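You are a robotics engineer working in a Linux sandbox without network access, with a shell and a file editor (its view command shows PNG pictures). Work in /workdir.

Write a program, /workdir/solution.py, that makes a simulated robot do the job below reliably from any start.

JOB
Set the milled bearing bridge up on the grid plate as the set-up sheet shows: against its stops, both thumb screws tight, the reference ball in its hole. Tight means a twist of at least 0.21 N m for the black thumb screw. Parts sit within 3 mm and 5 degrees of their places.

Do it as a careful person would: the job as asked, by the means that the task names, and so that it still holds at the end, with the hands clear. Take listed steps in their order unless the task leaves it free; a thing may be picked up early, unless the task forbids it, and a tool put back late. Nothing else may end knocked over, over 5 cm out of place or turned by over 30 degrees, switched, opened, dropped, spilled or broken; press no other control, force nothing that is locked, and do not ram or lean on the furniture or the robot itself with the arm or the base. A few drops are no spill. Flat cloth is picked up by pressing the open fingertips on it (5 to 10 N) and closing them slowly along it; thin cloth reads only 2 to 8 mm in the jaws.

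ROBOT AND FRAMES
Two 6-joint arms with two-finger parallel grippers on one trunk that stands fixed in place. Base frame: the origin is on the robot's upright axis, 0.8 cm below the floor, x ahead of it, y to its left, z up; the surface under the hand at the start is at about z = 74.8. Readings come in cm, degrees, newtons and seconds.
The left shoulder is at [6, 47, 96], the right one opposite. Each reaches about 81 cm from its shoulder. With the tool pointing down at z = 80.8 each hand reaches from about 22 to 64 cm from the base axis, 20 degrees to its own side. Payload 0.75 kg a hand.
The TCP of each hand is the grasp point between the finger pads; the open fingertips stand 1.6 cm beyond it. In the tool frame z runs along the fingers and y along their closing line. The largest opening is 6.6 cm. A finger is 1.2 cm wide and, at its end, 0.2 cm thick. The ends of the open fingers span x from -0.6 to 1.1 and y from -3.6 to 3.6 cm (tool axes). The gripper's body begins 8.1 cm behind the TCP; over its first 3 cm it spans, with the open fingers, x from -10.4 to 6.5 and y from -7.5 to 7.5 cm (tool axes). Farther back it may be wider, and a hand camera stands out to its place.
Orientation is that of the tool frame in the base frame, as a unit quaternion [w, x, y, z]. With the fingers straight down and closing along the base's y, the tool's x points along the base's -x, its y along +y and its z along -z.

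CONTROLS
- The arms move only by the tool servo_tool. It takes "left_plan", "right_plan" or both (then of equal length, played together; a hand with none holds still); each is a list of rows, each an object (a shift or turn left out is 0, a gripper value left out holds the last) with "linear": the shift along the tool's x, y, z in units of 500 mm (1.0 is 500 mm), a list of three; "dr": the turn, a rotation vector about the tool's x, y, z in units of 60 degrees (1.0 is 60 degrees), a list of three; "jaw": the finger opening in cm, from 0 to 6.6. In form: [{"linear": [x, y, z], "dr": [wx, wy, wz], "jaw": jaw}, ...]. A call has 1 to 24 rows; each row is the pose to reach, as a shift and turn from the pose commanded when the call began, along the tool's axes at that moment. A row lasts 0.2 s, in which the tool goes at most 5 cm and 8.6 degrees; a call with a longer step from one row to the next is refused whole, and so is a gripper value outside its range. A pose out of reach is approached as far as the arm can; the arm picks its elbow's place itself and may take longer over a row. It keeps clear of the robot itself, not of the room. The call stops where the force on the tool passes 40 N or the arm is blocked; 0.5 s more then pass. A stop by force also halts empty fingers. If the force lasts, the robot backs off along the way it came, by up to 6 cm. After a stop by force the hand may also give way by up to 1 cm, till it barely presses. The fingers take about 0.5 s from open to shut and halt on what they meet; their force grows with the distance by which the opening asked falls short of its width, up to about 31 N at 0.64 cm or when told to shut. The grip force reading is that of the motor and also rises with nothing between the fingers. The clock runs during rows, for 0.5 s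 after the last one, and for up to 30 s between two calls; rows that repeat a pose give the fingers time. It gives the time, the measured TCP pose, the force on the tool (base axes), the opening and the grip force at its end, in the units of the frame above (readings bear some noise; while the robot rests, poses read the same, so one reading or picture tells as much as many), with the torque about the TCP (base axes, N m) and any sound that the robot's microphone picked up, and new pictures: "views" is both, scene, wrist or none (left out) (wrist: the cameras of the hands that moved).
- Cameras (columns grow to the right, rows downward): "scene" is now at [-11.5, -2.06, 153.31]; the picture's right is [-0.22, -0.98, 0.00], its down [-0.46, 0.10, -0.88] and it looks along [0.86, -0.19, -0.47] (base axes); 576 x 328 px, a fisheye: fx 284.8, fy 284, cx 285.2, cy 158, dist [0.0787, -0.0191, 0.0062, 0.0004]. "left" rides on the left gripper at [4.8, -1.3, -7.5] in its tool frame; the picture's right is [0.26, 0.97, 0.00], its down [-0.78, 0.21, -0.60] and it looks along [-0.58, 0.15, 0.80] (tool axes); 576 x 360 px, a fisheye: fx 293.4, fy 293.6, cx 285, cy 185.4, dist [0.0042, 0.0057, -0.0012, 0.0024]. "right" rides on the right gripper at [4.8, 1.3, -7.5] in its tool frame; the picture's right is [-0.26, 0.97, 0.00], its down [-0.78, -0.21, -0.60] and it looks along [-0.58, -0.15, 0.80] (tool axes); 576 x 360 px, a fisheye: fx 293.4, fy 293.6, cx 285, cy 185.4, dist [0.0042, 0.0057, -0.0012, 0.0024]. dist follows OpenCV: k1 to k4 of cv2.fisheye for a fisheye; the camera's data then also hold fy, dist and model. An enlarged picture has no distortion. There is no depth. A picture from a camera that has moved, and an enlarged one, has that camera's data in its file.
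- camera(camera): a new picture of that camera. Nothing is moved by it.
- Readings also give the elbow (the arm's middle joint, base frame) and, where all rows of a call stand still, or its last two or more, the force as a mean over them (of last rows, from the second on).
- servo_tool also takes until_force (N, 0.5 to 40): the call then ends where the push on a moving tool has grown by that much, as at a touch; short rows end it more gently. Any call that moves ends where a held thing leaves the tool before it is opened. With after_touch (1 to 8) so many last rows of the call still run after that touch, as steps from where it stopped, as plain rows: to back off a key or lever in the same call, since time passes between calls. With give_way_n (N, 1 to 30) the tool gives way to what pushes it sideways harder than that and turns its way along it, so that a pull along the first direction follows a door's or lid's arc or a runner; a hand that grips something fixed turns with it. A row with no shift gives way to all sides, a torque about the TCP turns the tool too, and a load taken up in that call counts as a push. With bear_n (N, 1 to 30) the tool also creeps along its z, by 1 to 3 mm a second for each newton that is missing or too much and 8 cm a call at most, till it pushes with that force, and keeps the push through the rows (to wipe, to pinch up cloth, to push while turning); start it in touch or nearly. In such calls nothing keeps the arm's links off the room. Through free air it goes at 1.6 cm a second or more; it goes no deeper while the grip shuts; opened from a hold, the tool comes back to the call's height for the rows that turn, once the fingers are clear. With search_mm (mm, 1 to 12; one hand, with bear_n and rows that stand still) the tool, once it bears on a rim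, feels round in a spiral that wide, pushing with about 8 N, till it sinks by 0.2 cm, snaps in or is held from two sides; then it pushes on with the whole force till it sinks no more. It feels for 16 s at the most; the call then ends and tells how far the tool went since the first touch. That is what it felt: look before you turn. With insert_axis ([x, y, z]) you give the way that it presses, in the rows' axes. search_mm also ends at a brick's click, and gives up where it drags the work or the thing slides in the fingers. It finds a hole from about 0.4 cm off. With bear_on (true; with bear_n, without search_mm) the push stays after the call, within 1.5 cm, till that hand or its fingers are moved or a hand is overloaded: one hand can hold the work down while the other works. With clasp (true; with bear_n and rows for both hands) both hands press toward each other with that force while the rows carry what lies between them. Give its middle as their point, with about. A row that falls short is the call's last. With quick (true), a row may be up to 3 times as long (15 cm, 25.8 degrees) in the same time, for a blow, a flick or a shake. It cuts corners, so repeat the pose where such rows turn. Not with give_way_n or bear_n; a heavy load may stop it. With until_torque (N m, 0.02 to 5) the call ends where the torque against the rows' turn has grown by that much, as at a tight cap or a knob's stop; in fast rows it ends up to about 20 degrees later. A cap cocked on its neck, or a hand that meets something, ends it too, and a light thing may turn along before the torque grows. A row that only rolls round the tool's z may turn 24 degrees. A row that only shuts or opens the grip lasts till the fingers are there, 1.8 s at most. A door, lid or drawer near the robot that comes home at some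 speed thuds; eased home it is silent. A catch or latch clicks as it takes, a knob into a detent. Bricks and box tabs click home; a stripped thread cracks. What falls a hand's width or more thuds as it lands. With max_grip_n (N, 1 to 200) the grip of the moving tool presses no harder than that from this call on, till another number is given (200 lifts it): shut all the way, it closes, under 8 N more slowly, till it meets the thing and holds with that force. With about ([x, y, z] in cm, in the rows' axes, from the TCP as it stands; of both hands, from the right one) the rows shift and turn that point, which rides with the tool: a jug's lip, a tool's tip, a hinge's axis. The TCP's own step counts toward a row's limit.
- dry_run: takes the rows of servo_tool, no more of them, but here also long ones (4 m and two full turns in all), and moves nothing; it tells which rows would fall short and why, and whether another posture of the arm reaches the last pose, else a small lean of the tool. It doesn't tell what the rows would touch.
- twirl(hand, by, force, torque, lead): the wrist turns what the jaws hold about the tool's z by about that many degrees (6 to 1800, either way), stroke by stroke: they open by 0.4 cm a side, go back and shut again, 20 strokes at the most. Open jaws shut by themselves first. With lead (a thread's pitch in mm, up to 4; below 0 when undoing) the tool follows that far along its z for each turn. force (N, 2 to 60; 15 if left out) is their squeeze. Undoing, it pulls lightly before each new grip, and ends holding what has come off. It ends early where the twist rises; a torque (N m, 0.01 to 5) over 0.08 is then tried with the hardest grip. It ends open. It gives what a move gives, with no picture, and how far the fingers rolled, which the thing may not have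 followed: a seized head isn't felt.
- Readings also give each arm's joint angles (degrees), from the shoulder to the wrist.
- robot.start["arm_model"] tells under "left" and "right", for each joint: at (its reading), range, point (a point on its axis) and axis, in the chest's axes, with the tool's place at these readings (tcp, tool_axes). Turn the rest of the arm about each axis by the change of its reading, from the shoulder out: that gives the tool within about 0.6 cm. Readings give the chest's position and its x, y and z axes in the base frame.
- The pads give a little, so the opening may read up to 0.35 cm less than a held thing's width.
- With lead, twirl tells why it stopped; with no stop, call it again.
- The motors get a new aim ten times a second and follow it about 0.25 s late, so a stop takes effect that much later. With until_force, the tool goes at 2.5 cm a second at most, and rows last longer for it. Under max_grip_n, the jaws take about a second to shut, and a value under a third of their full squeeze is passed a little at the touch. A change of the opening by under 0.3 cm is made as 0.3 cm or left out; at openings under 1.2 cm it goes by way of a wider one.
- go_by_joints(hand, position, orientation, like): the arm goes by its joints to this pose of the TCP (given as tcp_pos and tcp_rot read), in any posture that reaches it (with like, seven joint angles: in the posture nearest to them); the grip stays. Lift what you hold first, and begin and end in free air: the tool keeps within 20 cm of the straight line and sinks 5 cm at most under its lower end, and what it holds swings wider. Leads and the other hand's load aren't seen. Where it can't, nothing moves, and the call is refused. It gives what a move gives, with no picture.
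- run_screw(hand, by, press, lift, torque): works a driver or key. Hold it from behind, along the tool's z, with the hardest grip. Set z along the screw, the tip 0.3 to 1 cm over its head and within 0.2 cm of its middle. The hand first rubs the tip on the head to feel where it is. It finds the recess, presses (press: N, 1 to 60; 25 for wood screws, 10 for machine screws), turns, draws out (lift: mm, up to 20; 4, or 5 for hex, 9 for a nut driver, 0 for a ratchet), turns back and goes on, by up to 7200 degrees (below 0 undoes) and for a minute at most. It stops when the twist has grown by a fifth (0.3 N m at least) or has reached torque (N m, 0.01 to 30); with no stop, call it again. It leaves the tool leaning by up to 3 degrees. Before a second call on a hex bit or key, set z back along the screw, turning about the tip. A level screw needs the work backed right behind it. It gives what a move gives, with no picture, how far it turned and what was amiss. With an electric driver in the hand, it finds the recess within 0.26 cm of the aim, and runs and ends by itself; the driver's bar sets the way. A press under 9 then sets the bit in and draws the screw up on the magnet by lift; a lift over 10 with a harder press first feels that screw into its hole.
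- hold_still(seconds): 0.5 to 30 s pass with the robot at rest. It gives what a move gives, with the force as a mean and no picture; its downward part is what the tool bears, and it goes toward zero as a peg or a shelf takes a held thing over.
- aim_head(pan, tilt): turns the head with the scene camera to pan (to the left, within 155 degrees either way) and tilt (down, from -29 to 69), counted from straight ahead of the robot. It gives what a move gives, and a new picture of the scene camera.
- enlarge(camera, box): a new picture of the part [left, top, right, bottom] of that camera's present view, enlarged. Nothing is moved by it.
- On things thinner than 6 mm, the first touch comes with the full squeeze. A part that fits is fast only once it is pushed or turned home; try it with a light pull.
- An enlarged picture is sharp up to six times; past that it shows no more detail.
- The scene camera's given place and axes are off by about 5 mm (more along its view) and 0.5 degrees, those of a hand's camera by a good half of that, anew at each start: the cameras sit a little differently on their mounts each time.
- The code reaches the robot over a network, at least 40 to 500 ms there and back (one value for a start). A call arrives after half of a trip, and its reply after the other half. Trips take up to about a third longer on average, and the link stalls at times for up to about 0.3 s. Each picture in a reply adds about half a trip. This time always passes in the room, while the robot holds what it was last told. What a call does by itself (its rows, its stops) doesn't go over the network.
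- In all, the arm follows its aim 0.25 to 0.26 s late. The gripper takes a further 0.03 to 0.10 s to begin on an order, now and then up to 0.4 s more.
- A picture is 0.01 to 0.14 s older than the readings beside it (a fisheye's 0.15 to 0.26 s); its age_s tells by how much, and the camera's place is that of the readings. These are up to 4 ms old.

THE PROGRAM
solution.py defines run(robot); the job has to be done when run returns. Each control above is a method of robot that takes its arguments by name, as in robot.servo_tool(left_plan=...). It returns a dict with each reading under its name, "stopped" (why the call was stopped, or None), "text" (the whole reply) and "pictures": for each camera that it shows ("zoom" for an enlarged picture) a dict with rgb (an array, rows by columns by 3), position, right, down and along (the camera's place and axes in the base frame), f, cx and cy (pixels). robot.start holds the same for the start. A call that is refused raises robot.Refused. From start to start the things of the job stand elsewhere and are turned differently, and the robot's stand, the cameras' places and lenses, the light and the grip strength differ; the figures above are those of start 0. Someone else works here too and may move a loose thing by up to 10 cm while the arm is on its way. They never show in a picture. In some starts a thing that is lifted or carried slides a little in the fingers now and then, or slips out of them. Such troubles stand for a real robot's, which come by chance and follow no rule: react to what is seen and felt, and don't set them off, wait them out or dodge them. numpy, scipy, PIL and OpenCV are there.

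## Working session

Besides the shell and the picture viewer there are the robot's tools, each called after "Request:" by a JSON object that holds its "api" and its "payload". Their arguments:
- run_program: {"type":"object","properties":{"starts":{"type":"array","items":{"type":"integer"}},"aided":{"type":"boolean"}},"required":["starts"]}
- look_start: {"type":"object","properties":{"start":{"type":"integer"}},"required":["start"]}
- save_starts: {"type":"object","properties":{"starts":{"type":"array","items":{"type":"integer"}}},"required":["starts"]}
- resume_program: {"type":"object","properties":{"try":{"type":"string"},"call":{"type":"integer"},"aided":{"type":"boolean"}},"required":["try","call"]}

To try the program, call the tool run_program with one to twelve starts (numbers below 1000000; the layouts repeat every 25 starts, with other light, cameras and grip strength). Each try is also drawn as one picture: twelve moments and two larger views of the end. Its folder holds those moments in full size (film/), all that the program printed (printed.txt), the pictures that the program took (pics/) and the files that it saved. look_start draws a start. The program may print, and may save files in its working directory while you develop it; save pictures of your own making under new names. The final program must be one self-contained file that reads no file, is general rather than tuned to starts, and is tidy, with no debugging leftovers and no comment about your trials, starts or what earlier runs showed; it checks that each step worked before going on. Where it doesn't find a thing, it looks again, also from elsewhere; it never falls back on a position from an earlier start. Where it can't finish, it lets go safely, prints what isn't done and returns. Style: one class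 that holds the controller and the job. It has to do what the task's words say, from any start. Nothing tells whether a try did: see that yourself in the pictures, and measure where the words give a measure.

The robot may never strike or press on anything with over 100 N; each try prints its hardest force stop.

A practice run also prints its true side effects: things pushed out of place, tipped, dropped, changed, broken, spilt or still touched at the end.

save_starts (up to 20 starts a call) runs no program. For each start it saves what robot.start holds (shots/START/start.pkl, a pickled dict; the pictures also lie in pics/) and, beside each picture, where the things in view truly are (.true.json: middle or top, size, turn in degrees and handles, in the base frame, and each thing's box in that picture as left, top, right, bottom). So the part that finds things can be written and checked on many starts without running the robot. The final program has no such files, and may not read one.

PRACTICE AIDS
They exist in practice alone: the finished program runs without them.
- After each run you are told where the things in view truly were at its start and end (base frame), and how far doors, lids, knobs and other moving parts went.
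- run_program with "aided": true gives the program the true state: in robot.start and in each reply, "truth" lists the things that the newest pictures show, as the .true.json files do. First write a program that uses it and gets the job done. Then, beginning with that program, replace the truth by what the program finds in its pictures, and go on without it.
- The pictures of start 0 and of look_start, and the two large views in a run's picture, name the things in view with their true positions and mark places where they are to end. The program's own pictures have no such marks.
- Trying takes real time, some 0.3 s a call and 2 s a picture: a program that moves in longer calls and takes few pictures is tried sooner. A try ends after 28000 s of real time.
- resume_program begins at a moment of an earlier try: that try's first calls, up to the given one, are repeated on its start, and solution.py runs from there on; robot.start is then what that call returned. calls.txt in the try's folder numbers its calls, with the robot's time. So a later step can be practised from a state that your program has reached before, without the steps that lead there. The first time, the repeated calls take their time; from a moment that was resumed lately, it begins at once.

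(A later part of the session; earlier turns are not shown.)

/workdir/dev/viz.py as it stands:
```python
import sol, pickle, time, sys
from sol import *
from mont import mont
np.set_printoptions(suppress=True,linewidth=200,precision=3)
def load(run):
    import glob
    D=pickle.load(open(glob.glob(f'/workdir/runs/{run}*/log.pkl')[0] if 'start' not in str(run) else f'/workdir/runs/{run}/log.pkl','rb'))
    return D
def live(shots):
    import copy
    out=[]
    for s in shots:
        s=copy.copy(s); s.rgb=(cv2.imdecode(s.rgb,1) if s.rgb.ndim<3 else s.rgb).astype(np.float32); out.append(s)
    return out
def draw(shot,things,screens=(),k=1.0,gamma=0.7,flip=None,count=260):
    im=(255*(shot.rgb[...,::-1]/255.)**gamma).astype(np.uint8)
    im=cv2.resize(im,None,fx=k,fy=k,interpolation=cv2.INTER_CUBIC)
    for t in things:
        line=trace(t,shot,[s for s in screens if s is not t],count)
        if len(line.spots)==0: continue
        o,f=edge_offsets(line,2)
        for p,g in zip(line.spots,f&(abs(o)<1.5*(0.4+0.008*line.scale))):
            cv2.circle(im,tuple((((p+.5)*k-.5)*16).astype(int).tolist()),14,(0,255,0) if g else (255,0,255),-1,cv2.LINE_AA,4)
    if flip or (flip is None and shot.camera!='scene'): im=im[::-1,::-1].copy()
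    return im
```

Request:
{"api": "run_program", "payload": {"starts": [200,201,202,203,204,205,206,207,11,34], "aided": true}}

```text
start 200: the program ran to its end; ended at 1623 s after 647 calls; force stops 0; side effects: none; picture: runs/028_start200/film.png
truly, at the start (base frame, cm): blue support middle [44.9, 36.4, 75.3], turned -76.0 degrees; red stop pin middle [46.0, 32.4, 76.2], turned -76.0 degrees; blue support middle [47.0, 28.3, 75.3], turned -76.0 degrees; red stop pin middle [49.6, 37.6, 76.2], turned -76.0 degrees; blue support middle [50.6, 33.6, 75.3], turned -76.0 degrees; red stop pin middle [51.7, 29.5, 76.2], turned -76.0 degrees; reference ball middle [52.7, 25.4, 77.2], turned -76.0 degrees; milled bearing bridge middle [49.8, -27.6, 74.6], turned -102.0 degrees; yellow clamp middle [62.9, -18.3, 76.4], turned -76.0 degrees; yellow clamp middle [68.1, -16.9, 76.4], turned -76.0 degrees; black thumb screw middle [65.7, -29.2, 77.2], turned -76.0 degrees; black thumb screw middle [70.9, -27.9, 77.2], turned -76.0 degrees; set-up sheet middle [72.6, 37.0, 86.3], turned -63.0 degrees
truly, at the end (base frame, cm): red stop pin middle [58.5, 9.7, 76.5], turned -54.0 degrees; blue support middle [53.4, 5.3, 75.5], turned -52.0 degrees; red stop pin middle [51.9, 11.1, 76.5], turned -92.0 degrees; reference ball middle [65.1, -4.1, 77.4], turned -43.0 degrees; milled bearing bridge middle [56.2, 4.4, 78.6], turned -75.0 degrees; yellow clamp middle [54.6, 12.5, 76.6], turned -76.0 degrees; yellow clamp middle [58.7, -3.4, 76.6], turned 107.0 degrees; black thumb screw middle [54.8, 11.8, 78.0], turned -80.0 degrees; black thumb screw middle [58.5, -2.7, 78.0], turned -76.0 degrees
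The bridge is set up as the sheet shows.

start 201: the program ran to its end; ended at 1448 s after 592 calls; force stops 0; side effects: none; picture: runs/028_start201/film.png
truly, at the start (base frame, cm): blue support middle [49.4, 29.9, 77.2], turned -83.0 degrees; red stop pin middle [49.9, 25.8, 78.2], turned -83.0 degrees; blue support middle [50.5, 21.6, 77.2], turned -83.0 degrees; red stop pin middle [54.2, 30.5, 78.2], turned -83.0 degrees; blue support middle [54.7, 26.4, 77.2], turned -83.0 degrees; red stop pin middle [55.2, 22.2, 78.2], turned -83.0 degrees; reference ball middle [55.7, 18.0, 79.2], turned -83.0 degrees; milled bearing bridge middle [47.7, -35.0, 76.6], turned -89.0 degrees; yellow clamp middle [60.3, -26.6, 78.3], turned -83.0 degrees; yellow clamp middle [65.6, -25.9, 78.3], turned -83.0 degrees; black thumb screw middle [61.7, -37.8, 79.1], turned -83.0 degrees; black thumb screw middle [67.0, -37.2, 79.1], turned -83.0 degrees
truly, at the end (base frame, cm): red stop pin middle [53.1, 4.0, 78.4], turned -137.0 degrees; reference ball middle [64.3, -12.8, 79.4], turned -114.0 degrees; milled bearing bridge middle [56.5, -3.1, 80.6], turned -83.0 degrees; yellow clamp middle [55.9, 5.0, 78.5], turned -85.0 degrees; yellow clamp middle [58.0, -11.3, 78.5], turned 98.0 degrees; black thumb screw middle [57.9, -10.6, 79.9], turned -56.0 degrees; black thumb screw middle [56.1, 4.3, 79.9], turned -46.0 degrees
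The bridge is set up as the sheet shows.

start 202: the program ran to its end; ended at 1423 s after 614 calls; force stops 0; side effects: none; picture: runs/028_start202/film.png
truly, at the start (base frame, cm): blue support middle [49.4, 29.2, 75.7], turned -82.0 degrees; red stop pin middle [50.0, 25.1, 76.6], turned -82.0 degrees; blue support middle [50.5, 20.9, 75.7], turned -82.0 degrees; red stop pin middle [54.2, 29.9, 76.6], turned -82.0 degrees; blue support middle [54.7, 25.7, 75.7], turned -82.0 degrees; red stop pin middle [55.3, 21.5, 76.6], turned -82.0 degrees; reference ball middle [55.8, 17.4, 77.6], turned -82.0 degrees; milled bearing bridge middle [45.4, -33.7, 75.0], turned -49.0 degrees; yellow clamp middle [60.7, -27.2, 76.8], turned -82.0 degrees; yellow clamp middle [66.0, -26.5, 76.8], turned -82.0 degrees; black thumb screw middle [62.2, -38.5, 77.6], turned -82.0 degrees; black thumb screw middle [67.5, -37.8, 77.6], turned -82.0 degrees
truly, at the end (base frame, cm): red stop pin middle [53.3, 3.2, 76.9], turned -144.0 degrees; red stop pin middle [59.7, 1.0, 76.9], turned 179.0 degrees; blue support middle [54.1, -2.7, 75.9], turned -31.0 degrees; reference ball middle [64.6, -13.4, 77.8], turned -142.0 degrees; milled bearing bridge middle [56.9, -3.8, 79.0], turned -82.0 degrees; yellow clamp middle [56.2, 4.3, 76.9], turned -83.0 degrees; yellow clamp middle [58.3, -12.0, 76.9], turned 99.0 degrees; black thumb screw middle [56.3, 3.6, 78.3], turned -33.0 degrees; black thumb screw middle [58.3, -11.3, 78.3], turned -83.0 degrees
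The bridge is set up as the sheet shows.

start 203: the program ran to its end; ended at 1901 s after 784 calls; force stops 0; side effects: none; picture: runs/028_start203/film.png
truly, at the start (base frame, cm): blue support middle [50.7, 16.2, 76.6], turned -77.0 degrees; red stop pin middle [51.7, 12.1, 77.6], turned -77.0 degrees; blue support middle [52.7, 8.0, 76.6], turned -77.0 degrees; red stop pin middle [55.4, 17.3, 77.6], turned -77.0 degrees; blue support middle [56.4, 13.2, 76.6], turned -77.0 degrees; red stop pin middle [57.3, 9.1, 77.6], turned -77.0 degrees; reference ball middle [58.3, 5.0, 78.6], turned -77.0 degrees; milled bearing bridge middle [45.6, -36.9, 76.0], turned -94.0 degrees; yellow clamp middle [67.6, -38.9, 77.7], turned -77.0 degrees; yellow clamp middle [72.8, -37.6, 77.7], turned -77.0 degrees; black thumb screw middle [70.2, -49.9, 78.5], turned -77.0 degrees; black thumb screw middle [75.5, -48.7, 78.5], turned -77.0 degrees
truly, at the end (base frame, cm): blue support middle [63.8, -19.7, 77.9], turned 119.0 degrees; red stop pin middle [63.7, -10.9, 77.8], turned -144.0 degrees; blue support middle [60.8, -11.5, 76.8], turned -129.0 degrees; red stop pin middle [56.5, -6.4, 77.8], turned -12.0 degrees; blue support middle [58.6, -15.2, 76.8], turned -165.0 degrees; red stop pin middle [65.8, -19.6, 77.8], turned 148.0 degrees; reference ball middle [58.4, 5.0, 78.6], turned -77.0 degrees; milled bearing bridge middle [43.2, 1.2, 76.0], turned -135.0 degrees; yellow clamp middle [67.6, -38.9, 77.7], turned -77.0 degrees; yellow clamp middle [72.8, -37.6, 77.7], turned -77.0 degrees; black thumb screw middle [70.2, -49.9, 78.5], turned -77.0 degrees; black thumb screw middle [75.5, -48.7, 78.5], turned -77.0 degrees
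Stopped: the right hand did not get down.
Not done: the bridge at the stops.
Not done: the clamp at A3.
Not done: the clamp at H3.
Not done: the screw at B3.
Not done: the screw at G3.
Not done: the ball at H5.

start 204: the program ran to its end; ended at 1480 s after 601 calls; force stops 0; side effects: none; picture: runs/028_start204/film.png
truly, at the start (base frame, cm): blue support middle [51.4, 31.0, 77.2], turned -83.0 degrees; red stop pin middle [52.0, 26.8, 78.1], turned -83.0 degrees; blue support middle [52.5, 22.7, 77.2], turned -83.0 degrees; red stop pin middle [56.2, 31.6, 78.1], turned -83.0 degrees; blue support middle [56.7, 27.5, 77.2], turned -83.0 degrees; red stop pin middle [57.3, 23.3, 78.1], turned -83.0 degrees; reference ball middle [57.8, 19.1, 79.1], turned -83.0 degrees; milled bearing bridge middle [41.0, -24.8, 76.5], turned -68.0 degrees; yellow clamp middle [62.6, -25.5, 78.3], turned -83.0 degrees; yellow clamp middle [67.9, -24.8, 78.3], turned -83.0 degrees; black thumb screw middle [64.0, -36.7, 79.1], turned -83.0 degrees; black thumb screw middle [69.4, -36.0, 79.1], turned -83.0 degrees
truly, at the end (base frame, cm): red stop pin middle [55.2, 5.0, 78.4], turned -149.0 degrees; red stop pin middle [61.6, 2.8, 78.4], turned 165.0 degrees; blue support middle [56.0, -1.0, 77.4], turned -33.0 degrees; reference ball middle [66.5, -11.7, 79.3], turned -119.0 degrees; milled bearing bridge middle [58.7, -2.1, 80.5], turned -83.0 degrees; yellow clamp middle [58.1, 6.1, 78.4], turned -84.0 degrees; yellow clamp middle [60.2, -10.2, 78.4], turned 100.0 degrees; black thumb screw middle [60.2, -9.5, 79.8], turned -116.0 degrees; black thumb screw middle [58.2, 5.4, 79.8], turned -54.0 degrees
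The bridge is set up as the sheet shows.

start 205: the program ran to its end; ended at 563 s after 257 calls; force stops 0; side effects: none; picture: runs/028_start205/film.png
truly, at the start (base frame, cm): reference ball middle [53.8, -26.2, 78.7], turned -125.0 degrees; yellow clamp middle [27.0, -62.1, 77.8], turned -125.0 degrees; black thumb screw middle [20.4, -71.4, 78.6], turned -125.0 degrees; black thumb screw middle [24.8, -74.5, 78.6], turned -125.0 degrees; leaflet middle [42.6, -81.5, 87.8], turned -128.0 degrees
truly, at the end (base frame, cm): blue support middle [38.7, -36.3, 77.3], turned 145.0 degrees; red stop pin middle [45.5, -40.7, 77.9], turned -114.0 degrees; blue support middle [43.0, -39.0, 76.9], turned 174.0 degrees; red stop pin middle [42.3, -34.8, 77.9], turned -63.0 degrees; blue support middle [38.8, -39.7, 76.9], turned -126.0 degrees; red stop pin middle [40.3, -48.0, 77.9], turned -112.0 degrees; reference ball middle [53.8, -26.2, 78.7], turned -125.0 degrees; milled bearing bridge middle [12.0, -53.5, 76.1], turned -132.0 degrees; yellow clamp middle [27.0, -62.1, 77.8], turned -125.0 degrees; yellow clamp middle [31.4, -65.2, 77.8], turned -125.0 degrees; black thumb screw middle [20.4, -71.4, 78.6], turned -125.0 degrees; black thumb screw middle [24.8, -74.5, 78.6], turned -125.0 degrees; leaflet middle [42.6, -81.5, 87.8], turned -128.0 degrees
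Stopped: no bridge was found that a hand can bring to its place.
Not done: the bridge at the stops.
Not done: the clamp at A3.
Not done: the clamp at H3.
Not done: the screw at B3.
Not done: the screw at G3.
Not done: the ball at H5.

start 206: the program ran to its end; ended at 1401 s after 571 calls; force stops 0; side effects: none; picture: runs/028_start206/film.png
truly, at the start (base frame, cm): blue support middle [46.9, 33.3, 75.7], turned -78.0 degrees; red stop pin middle [47.7, 29.2, 76.7], turned -78.0 degrees; blue support middle [48.6, 25.1, 75.7], turned -78.0 degrees; red stop pin middle [51.6, 34.3, 76.7], turned -78.0 degrees; blue support middle [52.4, 30.2, 75.7], turned -78.0 degrees; red stop pin middle [53.3, 26.1, 76.7], turned -78.0 degrees; reference ball middle [54.1, 22.0, 77.7], turned -78.0 degrees; milled bearing bridge middle [39.1, -19.6, 75.1], turned -96.0 degrees; yellow clamp middle [62.1, -22.2, 76.8], turned -78.0 degrees; yellow clamp middle [67.4, -21.1, 76.8], turned -78.0 degrees; black thumb screw middle [64.4, -33.3, 77.6], turned -78.0 degrees; black thumb screw middle [69.7, -32.2, 77.6], turned -78.0 degrees
truly, at the end (base frame, cm): red stop pin middle [59.2, 6.0, 76.9], turned -146.0 degrees; blue support middle [53.8, 1.8, 75.9], turned -44.0 degrees; red stop pin middle [52.6, 7.8, 76.9], turned -93.0 degrees; reference ball middle [65.1, -8.1, 77.9], turned -123.0 degrees; milled bearing bridge middle [56.7, 1.1, 79.0], turned -78.0 degrees; yellow clamp middle [55.4, 9.0, 77.0], turned -78.0 degrees; yellow clamp middle [58.6, -7.1, 77.0], turned 104.0 degrees; black thumb screw middle [55.5, 8.3, 78.4], turned -31.0 degrees; black thumb screw middle [58.6, -6.4, 78.4], turned -69.0 degrees
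The bridge is set up as the sheet shows.

start 207: the program ran to its end; ended at 1411 s after 625 calls; force stops 0; side effects: none; picture: runs/028_start207/film.png
truly, at the start (base frame, cm): blue support middle [51.4, 28.3, 76.2], turned -87.0 degrees; red stop pin middle [51.6, 24.1, 77.2], turned -87.0 degrees; blue support middle [51.8, 19.9, 76.2], turned -87.0 degrees; red stop pin middle [56.1, 28.6, 77.2], turned -87.0 degrees; blue support middle [56.4, 24.4, 76.2], turned -87.0 degrees; red stop pin middle [56.6, 20.2, 77.2], turned -87.0 degrees; reference ball middle [56.9, 16.0, 78.2], turned -87.0 degrees; milled bearing bridge middle [45.7, -32.8, 75.6], turned -71.0 degrees; yellow clamp middle [58.3, -28.9, 77.3], turned -87.0 degrees; yellow clamp middle [63.7, -28.6, 77.3], turned -87.0 degrees; black thumb screw middle [59.0, -40.2, 78.1], turned -87.0 degrees; black thumb screw middle [64.4, -39.9, 78.1], turned -87.0 degrees
truly, at the end (base frame, cm): blue support middle [53.6, -3.9, 76.4], turned -144.0 degrees; red stop pin middle [53.2, 2.1, 77.4], turned -86.0 degrees; reference ball middle [63.3, -15.4, 78.4], turned -105.0 degrees; milled bearing bridge middle [56.2, -5.2, 79.6], turned -86.0 degrees; yellow clamp middle [56.2, 2.9, 77.5], turned -88.0 degrees; yellow clamp middle [57.2, -13.5, 77.5], turned 92.0 degrees; black thumb screw middle [56.3, 2.2, 78.9], turned -120.0 degrees; black thumb screw middle [57.1, -12.8, 78.9], turned -82.0 degrees
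The bridge is set up as the sheet shows.

start 11: the program ran to its end; ended at 58 s after 44 calls; force stops 0; side effects: none; picture: runs/028_start11/film.png
truly, at the start (base frame, cm): blue support middle [54.6, -48.9, 76.5], turned -134.0 degrees; red stop pin middle [51.7, -51.9, 77.5], turned -134.0 degrees; reference ball middle [49.2, -61.3, 78.5], turned -134.0 degrees; milled bearing bridge middle [8.4, -73.2, 75.9], turned -158.0 degrees; yellow clamp middle [17.1, -92.5, 77.6], turned -134.0 degrees; yellow clamp middle [20.9, -96.3, 77.6], turned -134.0 degrees; black thumb screw middle [9.1, -100.7, 78.4], turned -134.0 degrees; black thumb screw middle [13.0, -104.4, 78.4], turned -134.0 degrees; leaflet middle [40.2, -112.2, 87.5], turned -137.0 degrees
truly, at the end (base frame, cm): blue support middle [54.6, -48.9, 76.5], turned -134.0 degrees; red stop pin middle [51.7, -51.9, 77.5], turned -134.0 degrees; blue support middle [48.7, -54.9, 76.5], turned -134.0 degrees; red stop pin middle [58.0, -52.3, 77.5], turned -134.0 degrees; blue support middle [55.1, -55.3, 76.5], turned -134.0 degrees; red stop pin middle [52.2, -58.3, 77.5], turned -134.0 degrees; reference ball middle [49.2, -61.3, 78.5], turned -134.0 degrees; milled bearing bridge middle [8.4, -73.2, 75.9], turned -158.0 degrees; yellow clamp middle [17.1, -92.5, 77.6], turned -134.0 degrees; yellow clamp middle [20.9, -96.3, 77.6], turned -134.0 degrees; black thumb screw middle [13.0, -104.4, 78.4], turned -134.0 degrees
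Stopped: the grid plate was not found.
Not done: the support at C3.
Not done: the support at F3.
Not done: the support at D2.
Not done: the pin at C4.
Not done: the pin at F4.
Not done: the pin at B2.
Not done: the bridge at the stops.
Not done: the clamp at A3.
Not done: the clamp at H3.
Not done: the screw at B3.
Not done: the screw at G3.
Not done: the ball at H5.

start 34: the program ran to its end; ended at 1596 s after 794 calls; force stops 0; side effects: none; picture: runs/028_start34/film.png
truly, at the start (base frame, cm): blue support middle [61.4, 24.3, 76.5], turned -89.0 degrees; red stop pin middle [61.4, 20.1, 77.4], turned -89.0 degrees; blue support middle [61.5, 15.9, 76.5], turned -89.0 degrees; red stop pin middle [66.2, 24.4, 77.4], turned -89.0 degrees; blue support middle [66.2, 20.2, 76.5], turned -89.0 degrees; red stop pin middle [66.3, 16.0, 77.4], turned -89.0 degrees; reference ball middle [66.4, 11.8, 78.4], turned -89.0 degrees; milled bearing bridge middle [52.4, -39.4, 75.8], turned -92.0 degrees; yellow clamp middle [66.0, -33.1, 77.5], turned -89.0 degrees; yellow clamp middle [71.4, -33.0, 77.5], turned -89.0 degrees; black thumb screw middle [71.6, -44.4, 78.3], turned -89.0 degrees
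truly, at the end (base frame, cm): blue support middle [62.3, -8.0, 76.7], turned -140.0 degrees; red stop pin middle [62.2, -1.9, 77.7], turned -132.0 degrees; reference ball middle [71.5, -19.9, 78.6], turned -129.0 degrees; milled bearing bridge middle [64.9, -9.2, 79.8], turned -89.0 degrees; yellow clamp middle [65.3, -1.2, 77.7], turned -87.0 degrees; yellow clamp middle [65.4, -17.7, 77.7], turned 93.0 degrees; black thumb screw middle [65.2, -2.0, 79.1], turned -12.0 degrees; black thumb screw middle [65.4, -17.0, 79.1], turned -82.0 degrees
The bridge is set up as the sheet shows.
```

```bash
cd /workdir; python3 dev/fin.py 028; python3 dev/dr.py '028*'; awk '/CHECKPOINT 0/,/CHECKPOINT 1/' runs/028_start203/trace.txt | cut -c1-170 | tail -32
```

```text
028_start11 -
028_start200 n12 round max 9.01 tilt 0 | br [ 0.1  -0.   -0.06] yaw 1 t0 | cl [ 0.06 -0.04  0.  ] yaw -0 t0 | cl [-0.02 -0.01  0.  ] yaw 3 t0
028_start201 n9 round max 0.07 tilt 1 | br [-0.04 -0.03  0.02] yaw -0 t0 | cl [ 0.05 -0.13 -0.01] yaw -2 t0 | cl [-0.01 -0.04 -0.01] yaw 1 t0
028_start202 n12 round max 6.76 tilt 4 | br [-0.04  0.1  -0.03] yaw 0 t0 | cl [ 0.04 -0.01 -0.07] yaw -1 t0 | cl [-0.02 -0.11 -0.07] yaw 1 t0
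028_start203 n12 round max 42.53 tilt 180 | br [-21.52 -12.92  -4.18] yaw -61 t0 | cl [31.95 -1.02 -0.42] yaw -3 t0 | cl [15.45 -1.02 -0.42] yaw 177 t0
028_start204 n12 round max 6.69 tilt 1 | br [ 0.03  0.01 -0.03] yaw -1 t0 | cl [ 0.02 -0.01 -0.07] yaw -2 t0 | cl [-0.05 -0.08 -0.07] yaw 2 t0
028_start205 n9 round max 31.99 tilt 0 | cl [31.87  0.24 -0.2 ] yaw 0 t0 | cl [15.37  0.24 -0.2 ] yaw -180 t0
028_start206 n12 round max 6.71 tilt 4 | br [-0.15  0.14 -0.08] yaw 0 t0 | cl [ 0.05 -0.02 -0.01] yaw 0 t0 | cl [-0.03 -0.16 -0.01] yaw 2 t0
028_start207 n12 round max 6.75 tilt 3 | br [-0.04  0.   -0.  ] yaw 1 t0 | cl [ 0.07 -0.04 -0.04] yaw -1 t0 | cl [ 0.    0.03 -0.04] yaw -1 t0
028_start34 n12 round max 6.71 tilt 3 | br [-0.21  0.08 -0.03] yaw 0 t0 | cl [-0.    0.09 -0.07] yaw 2 t0 | cl [-0.   -0.04 -0.07] yaw 2 t0


201 -- #252 TROUBLE the left hand did not get down
202 #283 TROUBLE the right arm was stopped: stopp c.82 #292 TAKER18(21.5 5.7 -0.1) PUT(10.5 -6. 0.) #311 TAKER18(10.5 -6.1 0.2) PUT(10.5 0. 0.) CHEC
203 -- #113 TROUBLE the support is not where it was expected 
203 -- #190 TROUBLE the support did not enter its hole 
203 -- #205 TROUBLE the support is not where it was expected 
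203 -- #219 TROUBLE the support is not where it was expected 
203 -- #241 TROUBLE the right hand did not get down 
203 -- #271 TROUBLE the support did not enter its hole 
203 -- #332 TROUBLE the pin did not enter its hole 
203 -- #352 TROUBLE the pin is not where it was expected 
203 -- #375 TROUBLE the fingers closed to 0.0 cm on the pin 
203 -- #398 TROUBLE the fingers closed to 0.0 cm on the pin 
203 -- #428 TROUBLE the fingers closed to 0.0 cm on the pin 
203 -- #451 TROUBLE the fingers closed to 0.0 cm on the pin 
203 -- #473 TROUBLE the right hand did not get down 
203 -- #486 TROUBLE the left hand did not get down 
203 -- #495 TROUBLE the fingers closed to 0.0 cm on the pin 
203 -- #512 TROUBLE the left hand did not get down 
203 -- #534 TROUBLE the pin is not where it was expected 
203 -- #600 TROUBLE the right hand did not get down 
203 -- #610 TROUBLE the right hand did not get down 
203 -- #615 TROUBLE the bridge has slid too far in the fingers 
203 -- #643 TROUBLE the right hand did not get down 
203 -- #657 TROUBLE the right hand did not get down 
203 -- #671 TROUBLE the right hand did not get down 
203 -- #686 TROUBLE the right hand did not get down 
203 -- #694 TROUBLE the right hand did not get down 
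203 -- #701 TROUBLE the right hand did not get down 
203 -- #708 TROUBLE the right hand did not get down 
203 -- #715 TROUBLE the right hand did not get down 
203 -- #723 TROUBLE the right hand did not get down 
203 -- #730 TROUBLE the right hand did not get down 
203 -- #772 TROUBLE the right hand did not get down
204 -- #454 TROUBLE the right hand did not get down
205 -- #94 TROUBLE the support is not where it was expected 
205 -- #123 TROUBLE the support is not where it was expected 
205 -- #133 TROUBLE the support is not where it was expected 
205 #149 TROUBLE the right arm was stopped: stopp c.37 c.50 c.00 c.61 c.84 c.53 c.42 c.52 #161 TAKER140(4.6 -0.5 2.4) PUT(-20. -16.4 -1.2) !support has slid too far in th LAY c.89 #184 TAKER38(-19.4 -14.3 -1.2) PUT(-1.5 -3. 0.) CHEC


34 -- #184 TROUBLE the support did not enter its hole
   fit[14] find support pose [-6.05 -3.76  4.08] d [0.12 0.11 0.05] [-2.5  1.3  0.5] merit 0.45
  #120 found scene support 1s [ -5.3  -2.    3.9  79.   51.1 -89.2] [-6.1 -4.   4.4  3.  -2.5 -1.1]
   fit[15] confirm support pose [-4.36 -0.89  2.77] d [ 1.02  1.11 -1.12] [-0.7  1.1  3.8] merit 0.13
   fit[16] confirm support pose [-4.6   1.27  0.72] d [ 0.93  3.25 -3.22] [ 5.9  0.6 23.7] merit 0.63
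   fit[17] confirm support pose [-4.48  0.98  1.02] d [ 0.1  -0.29  0.3 ] [-0.4 -0.9 -1.8] merit 0.48
   fit[18] confirm support pose [-5.45 -3.23  3.17] d [ 0.67  0.79 -1.2 ] [ 0.9 -1.2  0.2] merit 0.03
   fit[19] confirm support pose [-4.56 -0.83  0.82] d [ 1.59  3.22 -3.55] [-4.8  3.  -2.9] merit 0.58
   fit[20] confirm support pose [-4.58 -0.    0.11] d [-0.02  0.81 -0.71] [ 2.3 -0.3 -0.5] merit 0.98
   fit[21] find support pose [-17.47  -5.88  -0.17] d [-0.11 -0.03 -0.12] [-0.1  0.1  2.5] merit 0.77
   fit[22] find support pose [-17.2   -4.77  -1.44] d [-0.1   0.01 -0.15] [-6.   1.9  5.9] merit 0.77
   fit[23] find support pose [-17.61  -6.51   0.59] d [-0.08  0.02 -0.14] [-8.5  4.   5.9] merit 0.77
   fit[24] find support pose [-17.67  -6.73  -1.01] d [-0.1   0.01 -0.06] [ 4.5 -1.3 -0.2] merit 0.78
   fit[25] find support pose [-29.49   4.27  -1.25] d [0. 0. 0.] [0. 0. 0.] merit 0.00
  #131 found scene support 1s [-17.7  -6.7  -1.    4.5  -1.3  -0.2] [ -17.5   -5.9   -0.2    3.9 -179.8    0.2] [-17.6  -6.5   0.6  71.2  57.  -85.4] [-17.2  -4.8  -1.4  
   fit[26] confirm support pose [-17.34  -7.58  -0.25] d [ 0.36 -0.87  0.75] [3.1 3.9 0.4] merit 0.15
   fit[27] confirm support pose [-15.14  -6.31  -1.35] d [ 2.52  0.42 -0.34] [-0.4 -1.8 -2.6] merit 0.74
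#135 TAKE support right tilt 30 width 1.6 cost 0.8 [-15.1  -6.3  -1.3   4.   -3.3  -2.8]
   fit[28] spot support pose [-16.61  -6.47  -1.11] d [-1.47 -0.16  0.24] [ 1.  -0.  -0.1] merit 0.29
   fit[29] spot support pose [-17.55  -6.01  -1.89] d [-2.37  0.32 -0.54] [-1.4  5.6 -1.2] merit 0.76
  #145 settle [0.13 0.02 0.01] turn [0.  0.1 0.4] q [ 41.  55.  60.  24.  35. -45.] gap 3.04 F [-1.  1. -2.]
  #146 sink [-0.02  0.17  0.32] gap 3.04 F [-3.  6. -3.]
  #147 jaws 0 [-0.01  0.01 -0.08] gap 1.46 F [-3.  8. -0.]
#148 PUT support [4.5 0.  0.  0.  0.  0. ]
   grid (21, 0.17) shift [-0.01  0.01  0.03]
   fit[30] hand support pose [ 4.71 -0.01  2.62] d [ 0.21  0.04 -0.03] [ 3.6 -0.7  0.2] merit 0.66
   fit[31] hand support pose [ 4.71 -0.04  2.59] d [ 0.22  0.04 -0.05] [ 0.1 -0.3  0.5] merit 0.64
   fit[32] hand support pose [ 4.72 -0.01  2.62] d [ 0. -0.  0.] [ 0.1 -0.6  0.2] merit 0.66
  #153 settle [-0.08  0.04 -0.04] turn [ 0.1  0.  -0.1] q [ 27.  50.  65. -10.  38.  20.] gap 1.46 F [ 1. -9. -2.]
  #154 dip 0.91 [ 0.   -0.12 -0.87] tip [ 4.38 -0.   -0.42] gap 1.46 F [-1. -2. -2.]
  #155 jaws 3.0 [-0.04  0.1   0.06] gap 3.04 F [-2. 10. -1.]
   fit[33] spot support pose [4.52 0.16 0.08] d [0.02 0.16 0.08] [ 0.1  0.2 -0.1] merit 0.73
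CHECKPOINT 1 call 157 t 374.1/workdir/dev/fin.py:19: RuntimeWarning: Mean of empty slice.
  A=np.array([e[1] for e in E]);B=np.array([e[2] for e in E]); a=(A-A.mean(0))[:,:2]@[1,1j]; b=(B-B.mean(0))[:,:2]@[1,1j]
numpy/_core/_methods.py:144: RuntimeWarning: invalid value encountered in scalar divide
  ret = ret.dtype.type(ret / rcount)
```

```bash
cd /workdir; sed -n '7,62p' runs/028_start203/trace.txt | cut -c1-175
```

```text
  #69 found scene screw 0s [35.   0.3  3.4  0.   0.  -0.3] [35.   5.7  3.4  0.   0.  -0.6]
  #69 found scene bridge 2s [ 16.7 -20.6  -2.1   0.    0.  -17.7]
plate [ 62.32 -16.04  76.22   0.     0.   -76.77] [7, 7]
CHECKPOINT p call 69 t 149.0
#69 TAKE support right tilt 45 width 1.6 cost 1.5 [-25.4  -3.4  -0.3   0.    0.   -1.2]
   fit[0] spot support pose [-25.46  -3.39  -0.21] d [-0.07 -0.04  0.09] [0.3 0.3 0.2] merit 0.97
  #75 settle [ 0.05 -0.03 -0.22] turn [-0.1 -0.   0.3] q [49. 62. 48.  5. 23. -7.] gap 3.01 F [  9. -10.  -0.]
  #76 sink [ 0.01 -0.04  0.07] gap 3.01 F [ 5. -6.  0.]
  #77 jaws 0 [-0.07  0.04  0.08] gap 1.46 F [-2.  3.  0.]
#78 PUT support [-4.5  0.   0.   0.   0.   0. ]
   grid (24, 0.15) shift [ 0.02 -0.01  0.05]
   fit[1] hand support pose [-4.47  0.12  2.49] d [-0.01  0.06 -0.01] [0.2 0.2 0.3] merit 0.93
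  #84 settle [ 0.02 -0.16 -0.14] [-0.05 -0.04 -0.1 ] turn [-0.   0.1 -0.1] q [ 41.  52.  68. -54.  32.  76.] gap 1.46 F [ 1. -2. -1.]
  #85 dip 0.94 [ 0.09 -0.28 -0.96] tip [-4.51 -0.1  -0.47] gap 1.46 F [ 1. -2. -1.]
  #86 jaws 3.0 [0.01 0.1  0.08] gap 3.04 F [-3.  5. -1.]
   fit[2] spot support pose [-4.55 -0.01  0.07] d [-0.05 -0.01  0.07] [ 0.2 -0.   1.3] merit 0.97
CHECKPOINT 0 call 88 t 206.1
#88 TAKE support left tilt 38 width 1.6 cost 1.1 [-33.8  -3.4  -0.3   0.    0.   -1.7]
   fit[3] spot support pose [-33.79  -3.32  -0.3 ] d [0.01 0.04 0.01] [0.  0.  0.1] merit 0.01
   fit[4] spot support pose [-32.02  -3.41  -0.37] d [ 1.79 -0.06 -0.06] [-0.1  0.5  0.2] merit 0.04
   fit[5] spot support pose [-30.88  -3.53  -0.4 ] d [ 1.13 -0.12 -0.02] [-0.1 -0.4  0.1] merit 0.83
  #97 settle [-0.06 -0.02 -0.08] turn [-0.1  0.  -0. ] q [ -47.   42.   86.   50.   48. -101.] gap 3.01 F [ 5.  2. -3.]
  #98 sink [0.04 0.09 0.08] gap 3.01 F [ 1.  1. -1.]
  #99 jaws 0 [ 0.01 -0.01 -0.01] gap 1.43 F [1. 2. 0.]
#100 PUT support [-10.5  -6.    0.    0.    0.    0. ]
   grid (7, 0.06) shift [ 0.03  0.04 -0.02]
   fit[6] hand support pose [-10.36  -5.78   2.82] d [0.09 0.07 0.1 ] [ 0.8 -1.8  0. ] merit 0.95
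  #105 settle [-0.06  0.03 -0.  ] turn [-0.1 -0.1  0.2] q [-48.  60.  49.   1.  34.  -0.] gap 1.46 F [ 2.  1. -2.]
  #106 dip 0.79 [-0.07 -0.08 -0.39] tip [-10.48  -5.97   0.01] gap 1.46 F [-14.  -7.   1.]
  #107 dip 0.72 [ 0.1   0.06 -0.02] tip [-10.38  -5.92  -0.01] gap 1.46 F [5. 2. 1.]
  #108 settle [-0.04  0.08  0.04] turn [ 0.2 -0.1  0.2] q [-48.  59.  50.   1.  33.   0.] gap 1.46 F [-1. -0. -2.]
  #109 dip 0.76 [-0.15 -0.05 -0.47] tip [-10.76  -6.05  -0.11] gap 1.46 F [-4. -2.  1.]
  #110 dip 0.62 [-0.1   0.07 -0.56] tip [-10.86  -5.97  -0.66] gap 1.46 F [-12.  -5.  -1.]
  #111 jaws 3.0 [-0.    0.    0.02] gap 3.04 F [-11.  -6.  -1.]
   fit[7] spot support pose [-10.49  -6.01  -0.01] d [ 0.01 -0.01 -0.01] [-0. -0.  0.] merit 0.00
   fit[8] spot support pose [-10.25  -5.96   0.29] d [0.25 0.04 0.29] [ 0.1 -0.1  0.2] merit 0.01
   fit[9] spot support pose [-10.5   -5.92   0.08] d [-0.01  0.09  0.09] [-0.2 -0.2  0.2] merit 0.00
#113 TROUBLE RuntimeError: the support is not where it was expected
  #114 jaws 3.0 [-0.05 -0.05 -0.11] gap 3.04 F [17. 10. -3.]
   fit[10] find support pose [-6.13 -4.02  4.36] d [0.16 0.11 0.06] [ 3.  -2.5 -1.1] merit 0.65
   fit[11] find support pose [-5.35 -2.01  3.9 ] d [-0.05  0.1  -0.04] [-7.9  1.5 -2.6] merit 0.67
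   fit[12] find support pose [-5.77 -3.07  5.25] d [-0.01  0.16  0.05] [ 0.8  0.4 -0.1] merit 0.52
   fit[13] find support pose [-16.65  -5.81  -1.26] d [ 0.1  -0.03 -0.01] [0.4 1.1 5.5] merit 0.51
   fit[14] find support pose [-6.05 -3.76  4.08] d [0.12 0.11 0.05] [-2.5  1.3  0.5] merit 0.45
  #120 found scene support 1s [ -5.3  -2.    3.9  79.   51.1 -89.2] [-6.1 -4.   4.4  3.  -2.5 -1.1]
   fit[15] confirm support pose [-4.36 -0.89  2.77] d [ 1.02  1.11 -1.12] [-0.7  1.1  3.8] merit 0.13
   fit[16] confirm support pose [-4.6   1.27  0.72] d [ 0.93  3.25 -3.22] [ 5.9  0.6 23.7] merit 0.63
   fit[17] confirm support pose [-4.48  0.98  1.02] d [ 0.1  -0.29  0.3 ] [-0.4 -0.9 -1.8] merit 0.48
   fit[18] confirm support pose [-5.45 -3.23  3.17] d [ 0.67  0.79 -1.2 ] [ 0.9 -1.2  0.2] merit 0.03
   fit[19] confirm support pose [-4.56 -0.83  0.82] d [ 1.59  3.22 -3.55] [-4.8  3.  -2.9] merit 0.58
   fit[20] confirm support pose [-4.58 -0.    0.11] d [-0.02  0.81 -0.71] [ 2.3 -0.3 -0.5] merit 0.98
   fit[21] find support pose [-17.47  -5.88  -0.17] d [-0.11 -0.03 -0.12] [-0.1  0.1  2.5] merit 0.77
   fit[22] find support pose [-17.2   -4.77  -1.44] d [-0.1   0.01 -0.15] [-6.   1.9  5.9] merit 0.77
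   fit[23] find support pose [-17.61  -6.51   0.59] d [-0.08  0.02 -0.14] [-8.5  4.   5.9] merit 0.77
   fit[24] find support pose [-17.67  -6.73  -1.01] d [-0.1   0.01 -0.06] [ 4.5 -1.3 -0.2] merit 0.78
   fit[25] find support pose [-29.49   4.27  -1.25] d [0. 0. 0.] [0. 0. 0.] merit 0.00
```

```bash
cd /workdir; awk '/CHECKPOINT 0/,/#161/' runs/028_start205/trace.txt | grep -v "find \|confirm\|found" | cut -c1-165 | sed -n '14,75p'
```

```text
CHECKPOINT 1 call 72 t 153.6
#72 TAKE support right tilt 30 width 1.6 cost 0.8 [-33.9  -3.4  -0.3   0.    0.    1.3]
   fit[6] spot support pose [-33.73  -3.23  -0.37] d [ 0.12  0.14 -0.06] [-0.   0.1  0.3] merit 0.94
  #76 settle [-0.08  0.07  0.1 ] turn [-0.  0. -0.] q [ 30.  45.  75.  15.  32. -28.] gap 2.96 F [ 7. -5. -1.]
  #77 sink [ 0.01 -0.02  0.01] gap 2.96 F [-11.   5.  -3.]
  #78 jaws 0 [-0.02  0.02 -0.04] gap 1.46 F [-11.   5.   0.]
#79 PUT support [-1.5 -3.   0.   0.   0.   0. ]
   grid (17, 0.17) shift [ 0.05 -0.13  0.11]
   fit[7] hand support pose [-1.33 -3.29  2.75] d [ 0.08 -0.04  0.06] [-0.1 -0.4  0. ] merit 0.94
  #85 settle [-0.3  -0.25  0.09] [ 0.04  0.11 -0.1 ] turn [-0.  -0.  -0.2] q [  -3.   28.  110.   26.   65. -144.] gap 1.46 F [ 4. -7.  1.]
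  #86 dip 1.83 [ 0.04 -0.19 -0.48] tip [-1.63 -2.84  0.03] gap 1.46 F [ 2. -1.  8.]
  #87 dip 1.52 [-0.08 -0.19 -0.27] tip [-1.71 -3.06 -0.24] gap 1.46 F [ 0. -0. 11.]
  #89 settle [-0.13 -0.16  0.06] [ 0.1   0.12 -0.15] turn [-0.1 -0.1 -0.2] q [  -3.   28.  109.   26.   66. -144.] gap 1.46 F [ 1. -2. -1.]
  #90 dip 1.92 [ 0.12 -0.31 -0.77] tip [-1.54 -2.79 -0.22] gap 1.46 F [ 2. -5.  5.]
  #91 dip 1.10 [-0.01 -0.08 -0.1 ] tip [-1.56 -2.9  -0.32] gap 1.45 F [-1.  4. 10.]
  #92 jaws 3.0 [-0.01 -0.01 -0.01] gap 3.05 F [ 1. -2. -1.]
   fit[8] spot support pose [-1.43 -3.04  0.01] d [ 0.07 -0.04  0.01] [-0. -0.  0.] merit 0.00
   fit[9] spot support pose [-1.1  -3.14  0.02] d [ 0.4  -0.14  0.02] [0.2 0.9 0.1] merit 0.05
   fit[10] spot support pose [-1.03 -3.04 -0.11] d [ 0.08  0.1  -0.13] [ 0.2  1.3 -0.9] merit 0.06
#94 TROUBLE RuntimeError: the support is not where it was expected
  #95 jaws 3.0 [0. 0. 0.] gap 3.05 F [-3.  5. -3.]
#101 TAKE support right tilt 38 width 1.6 cost 3.1 [ -0.2  -4.3   0.9  72.8  66.4 -69.9]
   fit[17] spot support pose [-0.45 -4.31  0.84] d [-0.24 -0.02 -0.02] [-0.1 -0.2 -0.3] merit 0.94
  #105 settle [-0.08  0.08 -0.01] turn [-0.1  0.2 -0. ] q [ 47.  23. 141. -82.  54. -23.] gap 3.05 F [ 2. -0. -0.]
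  #106 sink [0.04 0.02 0.07] gap 3.05 F [ 1. -0. -3.]
  #107 jaws 0 [0.01 0.01 0.  ] gap 1.46 F [ 0. -1.  0.]
#108 PUT support [-1.5 -3.   0.   0.   0.   0. ]
   grid (17, 0.37) shift [ 0.03 -0.13  0.1 ]
   fit[18] hand support pose [-1.4  -3.29  2.7 ] d [ 0.09 -0.12 -0.09] [ 0.  -0.   0.3] merit 0.93
  #114 settle [ 0.02 -0.09 -0.13] [-0.03 -0.02  0.06] turn [ 0.3 -0.  -0.1] q [  -7.   30.  110.   34.   69. -144.] gap 1.47 F [-2.  5. -2.]
  #115 dip 1.58 [-0.02 -0.27 -0.46] tip [-1.68 -3.06 -0.11] gap 1.47 F [1. 1. 6.]
  #116 dip 1.32 [-0.08 -0.08 -0.16] tip [-1.77 -3.16 -0.27] gap 1.47 F [ 0. -2.  3.]
  #118 settle [ 0.02 -0.11 -0.12] [-0.03  0.06  0.06] turn [ 0.3  0.1 -0. ] q [  -8.   30.  109.   34.   69. -144.] gap 1.47 F [-0.  3. -3.]
  #119 dip 1.58 [ 0.1  -0.25 -0.63] tip [-1.41 -2.82 -0.28] gap 1.47 F [ 2. -3.  4.]
  #120 dip 1.01 [-0.05 -0.15 -0.07] tip [-1.49 -3.01 -0.34] gap 1.46 F [ 2. -5.  8.]
  #121 jaws 3.0 [ 0.02 -0.03 -0.  ] gap 2.96 F [ 1. -3. -1.]
   fit[19] spot support pose [-1.38 -3.22  0.06] d [ 0.12 -0.22  0.06] [ 0.6  0.8 -0. ] merit 0.23
   fit[20] spot support pose [-1.69 -3.77  1.04] d [-0.19 -0.76  1.04] [-1.2 -0.8 -1.4] merit 0.41
   fit[21] spot support pose [-1.71 -3.79  1.01] d [-0.02 -0.02 -0.03] [-0.2 -0.1 -0.4] merit 0.40
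#123 TROUBLE RuntimeError: the support is not where it was expected
  #124 jaws 3.0 [0. 0. 0.] gap 2.96 F [-2.  4. -3.]
#130 TAKE support right tilt 45 width 1.6 cost 3.5 [ -2.3  -4.2   0.8  84.7  58.8 -85.6]
   fit[28] spot support pose [-1.96 -4.13  0.86] d [0.36 0.12 0.02] [-0.1  0.  -1. ] merit 0.02
   fit[29] spot support pose [-1.86 -4.    0.65] d [ 0.51  0.23 -0.19] [-0.6  0.1  6. ] merit 0.03
   fit[30] spot support pose [-1.51 -4.21  0.84] d [ 0.46 -0.09 -0.03] [ 0.4 -0.1  0.8] merit 0.02
#133 TROUBLE RuntimeError: the support is not where it was expected
  #134 jaws 3.0 [0. 0. 0.] gap 2.96 F [ 1.  0. -2.]
#142 TAKE support right tilt 38 width 1.6 cost 3.8 [  -6.9   -6.6    0.9  121.3   11.1 -120.6]
   fit[37] spot support pose [-7.15 -6.52  0.79] d [-0.22  0.07 -0.07] [-0.1 -0.  -0. ] merit 0.93
  #145 settle [-0.01  0.06 -0.03] turn [ 0.  -0.   0.1] q [ 36.  51.  76. -24. 101. -25.] gap 2.96 F [ 6. -1. -0.]
  #146 sink [-0.08  0.05  0.14] gap 2.96 F [ 4. -4. -1.]
  #147 jaws 0 [-0.   -0.01 -0.01] gap 1.45 F [1. 0. 0.]
#148 PUT support [-1.5 -3.   0.   0.   0.   0. ]
   !!#149 servo_tool stopped in row 21 (right hand): the held thing left the tool; the comm []
#149 TROUBLE RuntimeError: the right arm was stopped: stopped in row 21 (right hand): the held thing left the tool; the commanded pose is now the measured one
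  #150 jaws 3.0 [0. 0. 0.] gap 3.0 F [-2.  1.  1.]
#161 TAKE support right tilt 140 width 1.6 cost 4.7 [   4.6   -0.5    2.4   -0.9 -179.5   -5.5]
```

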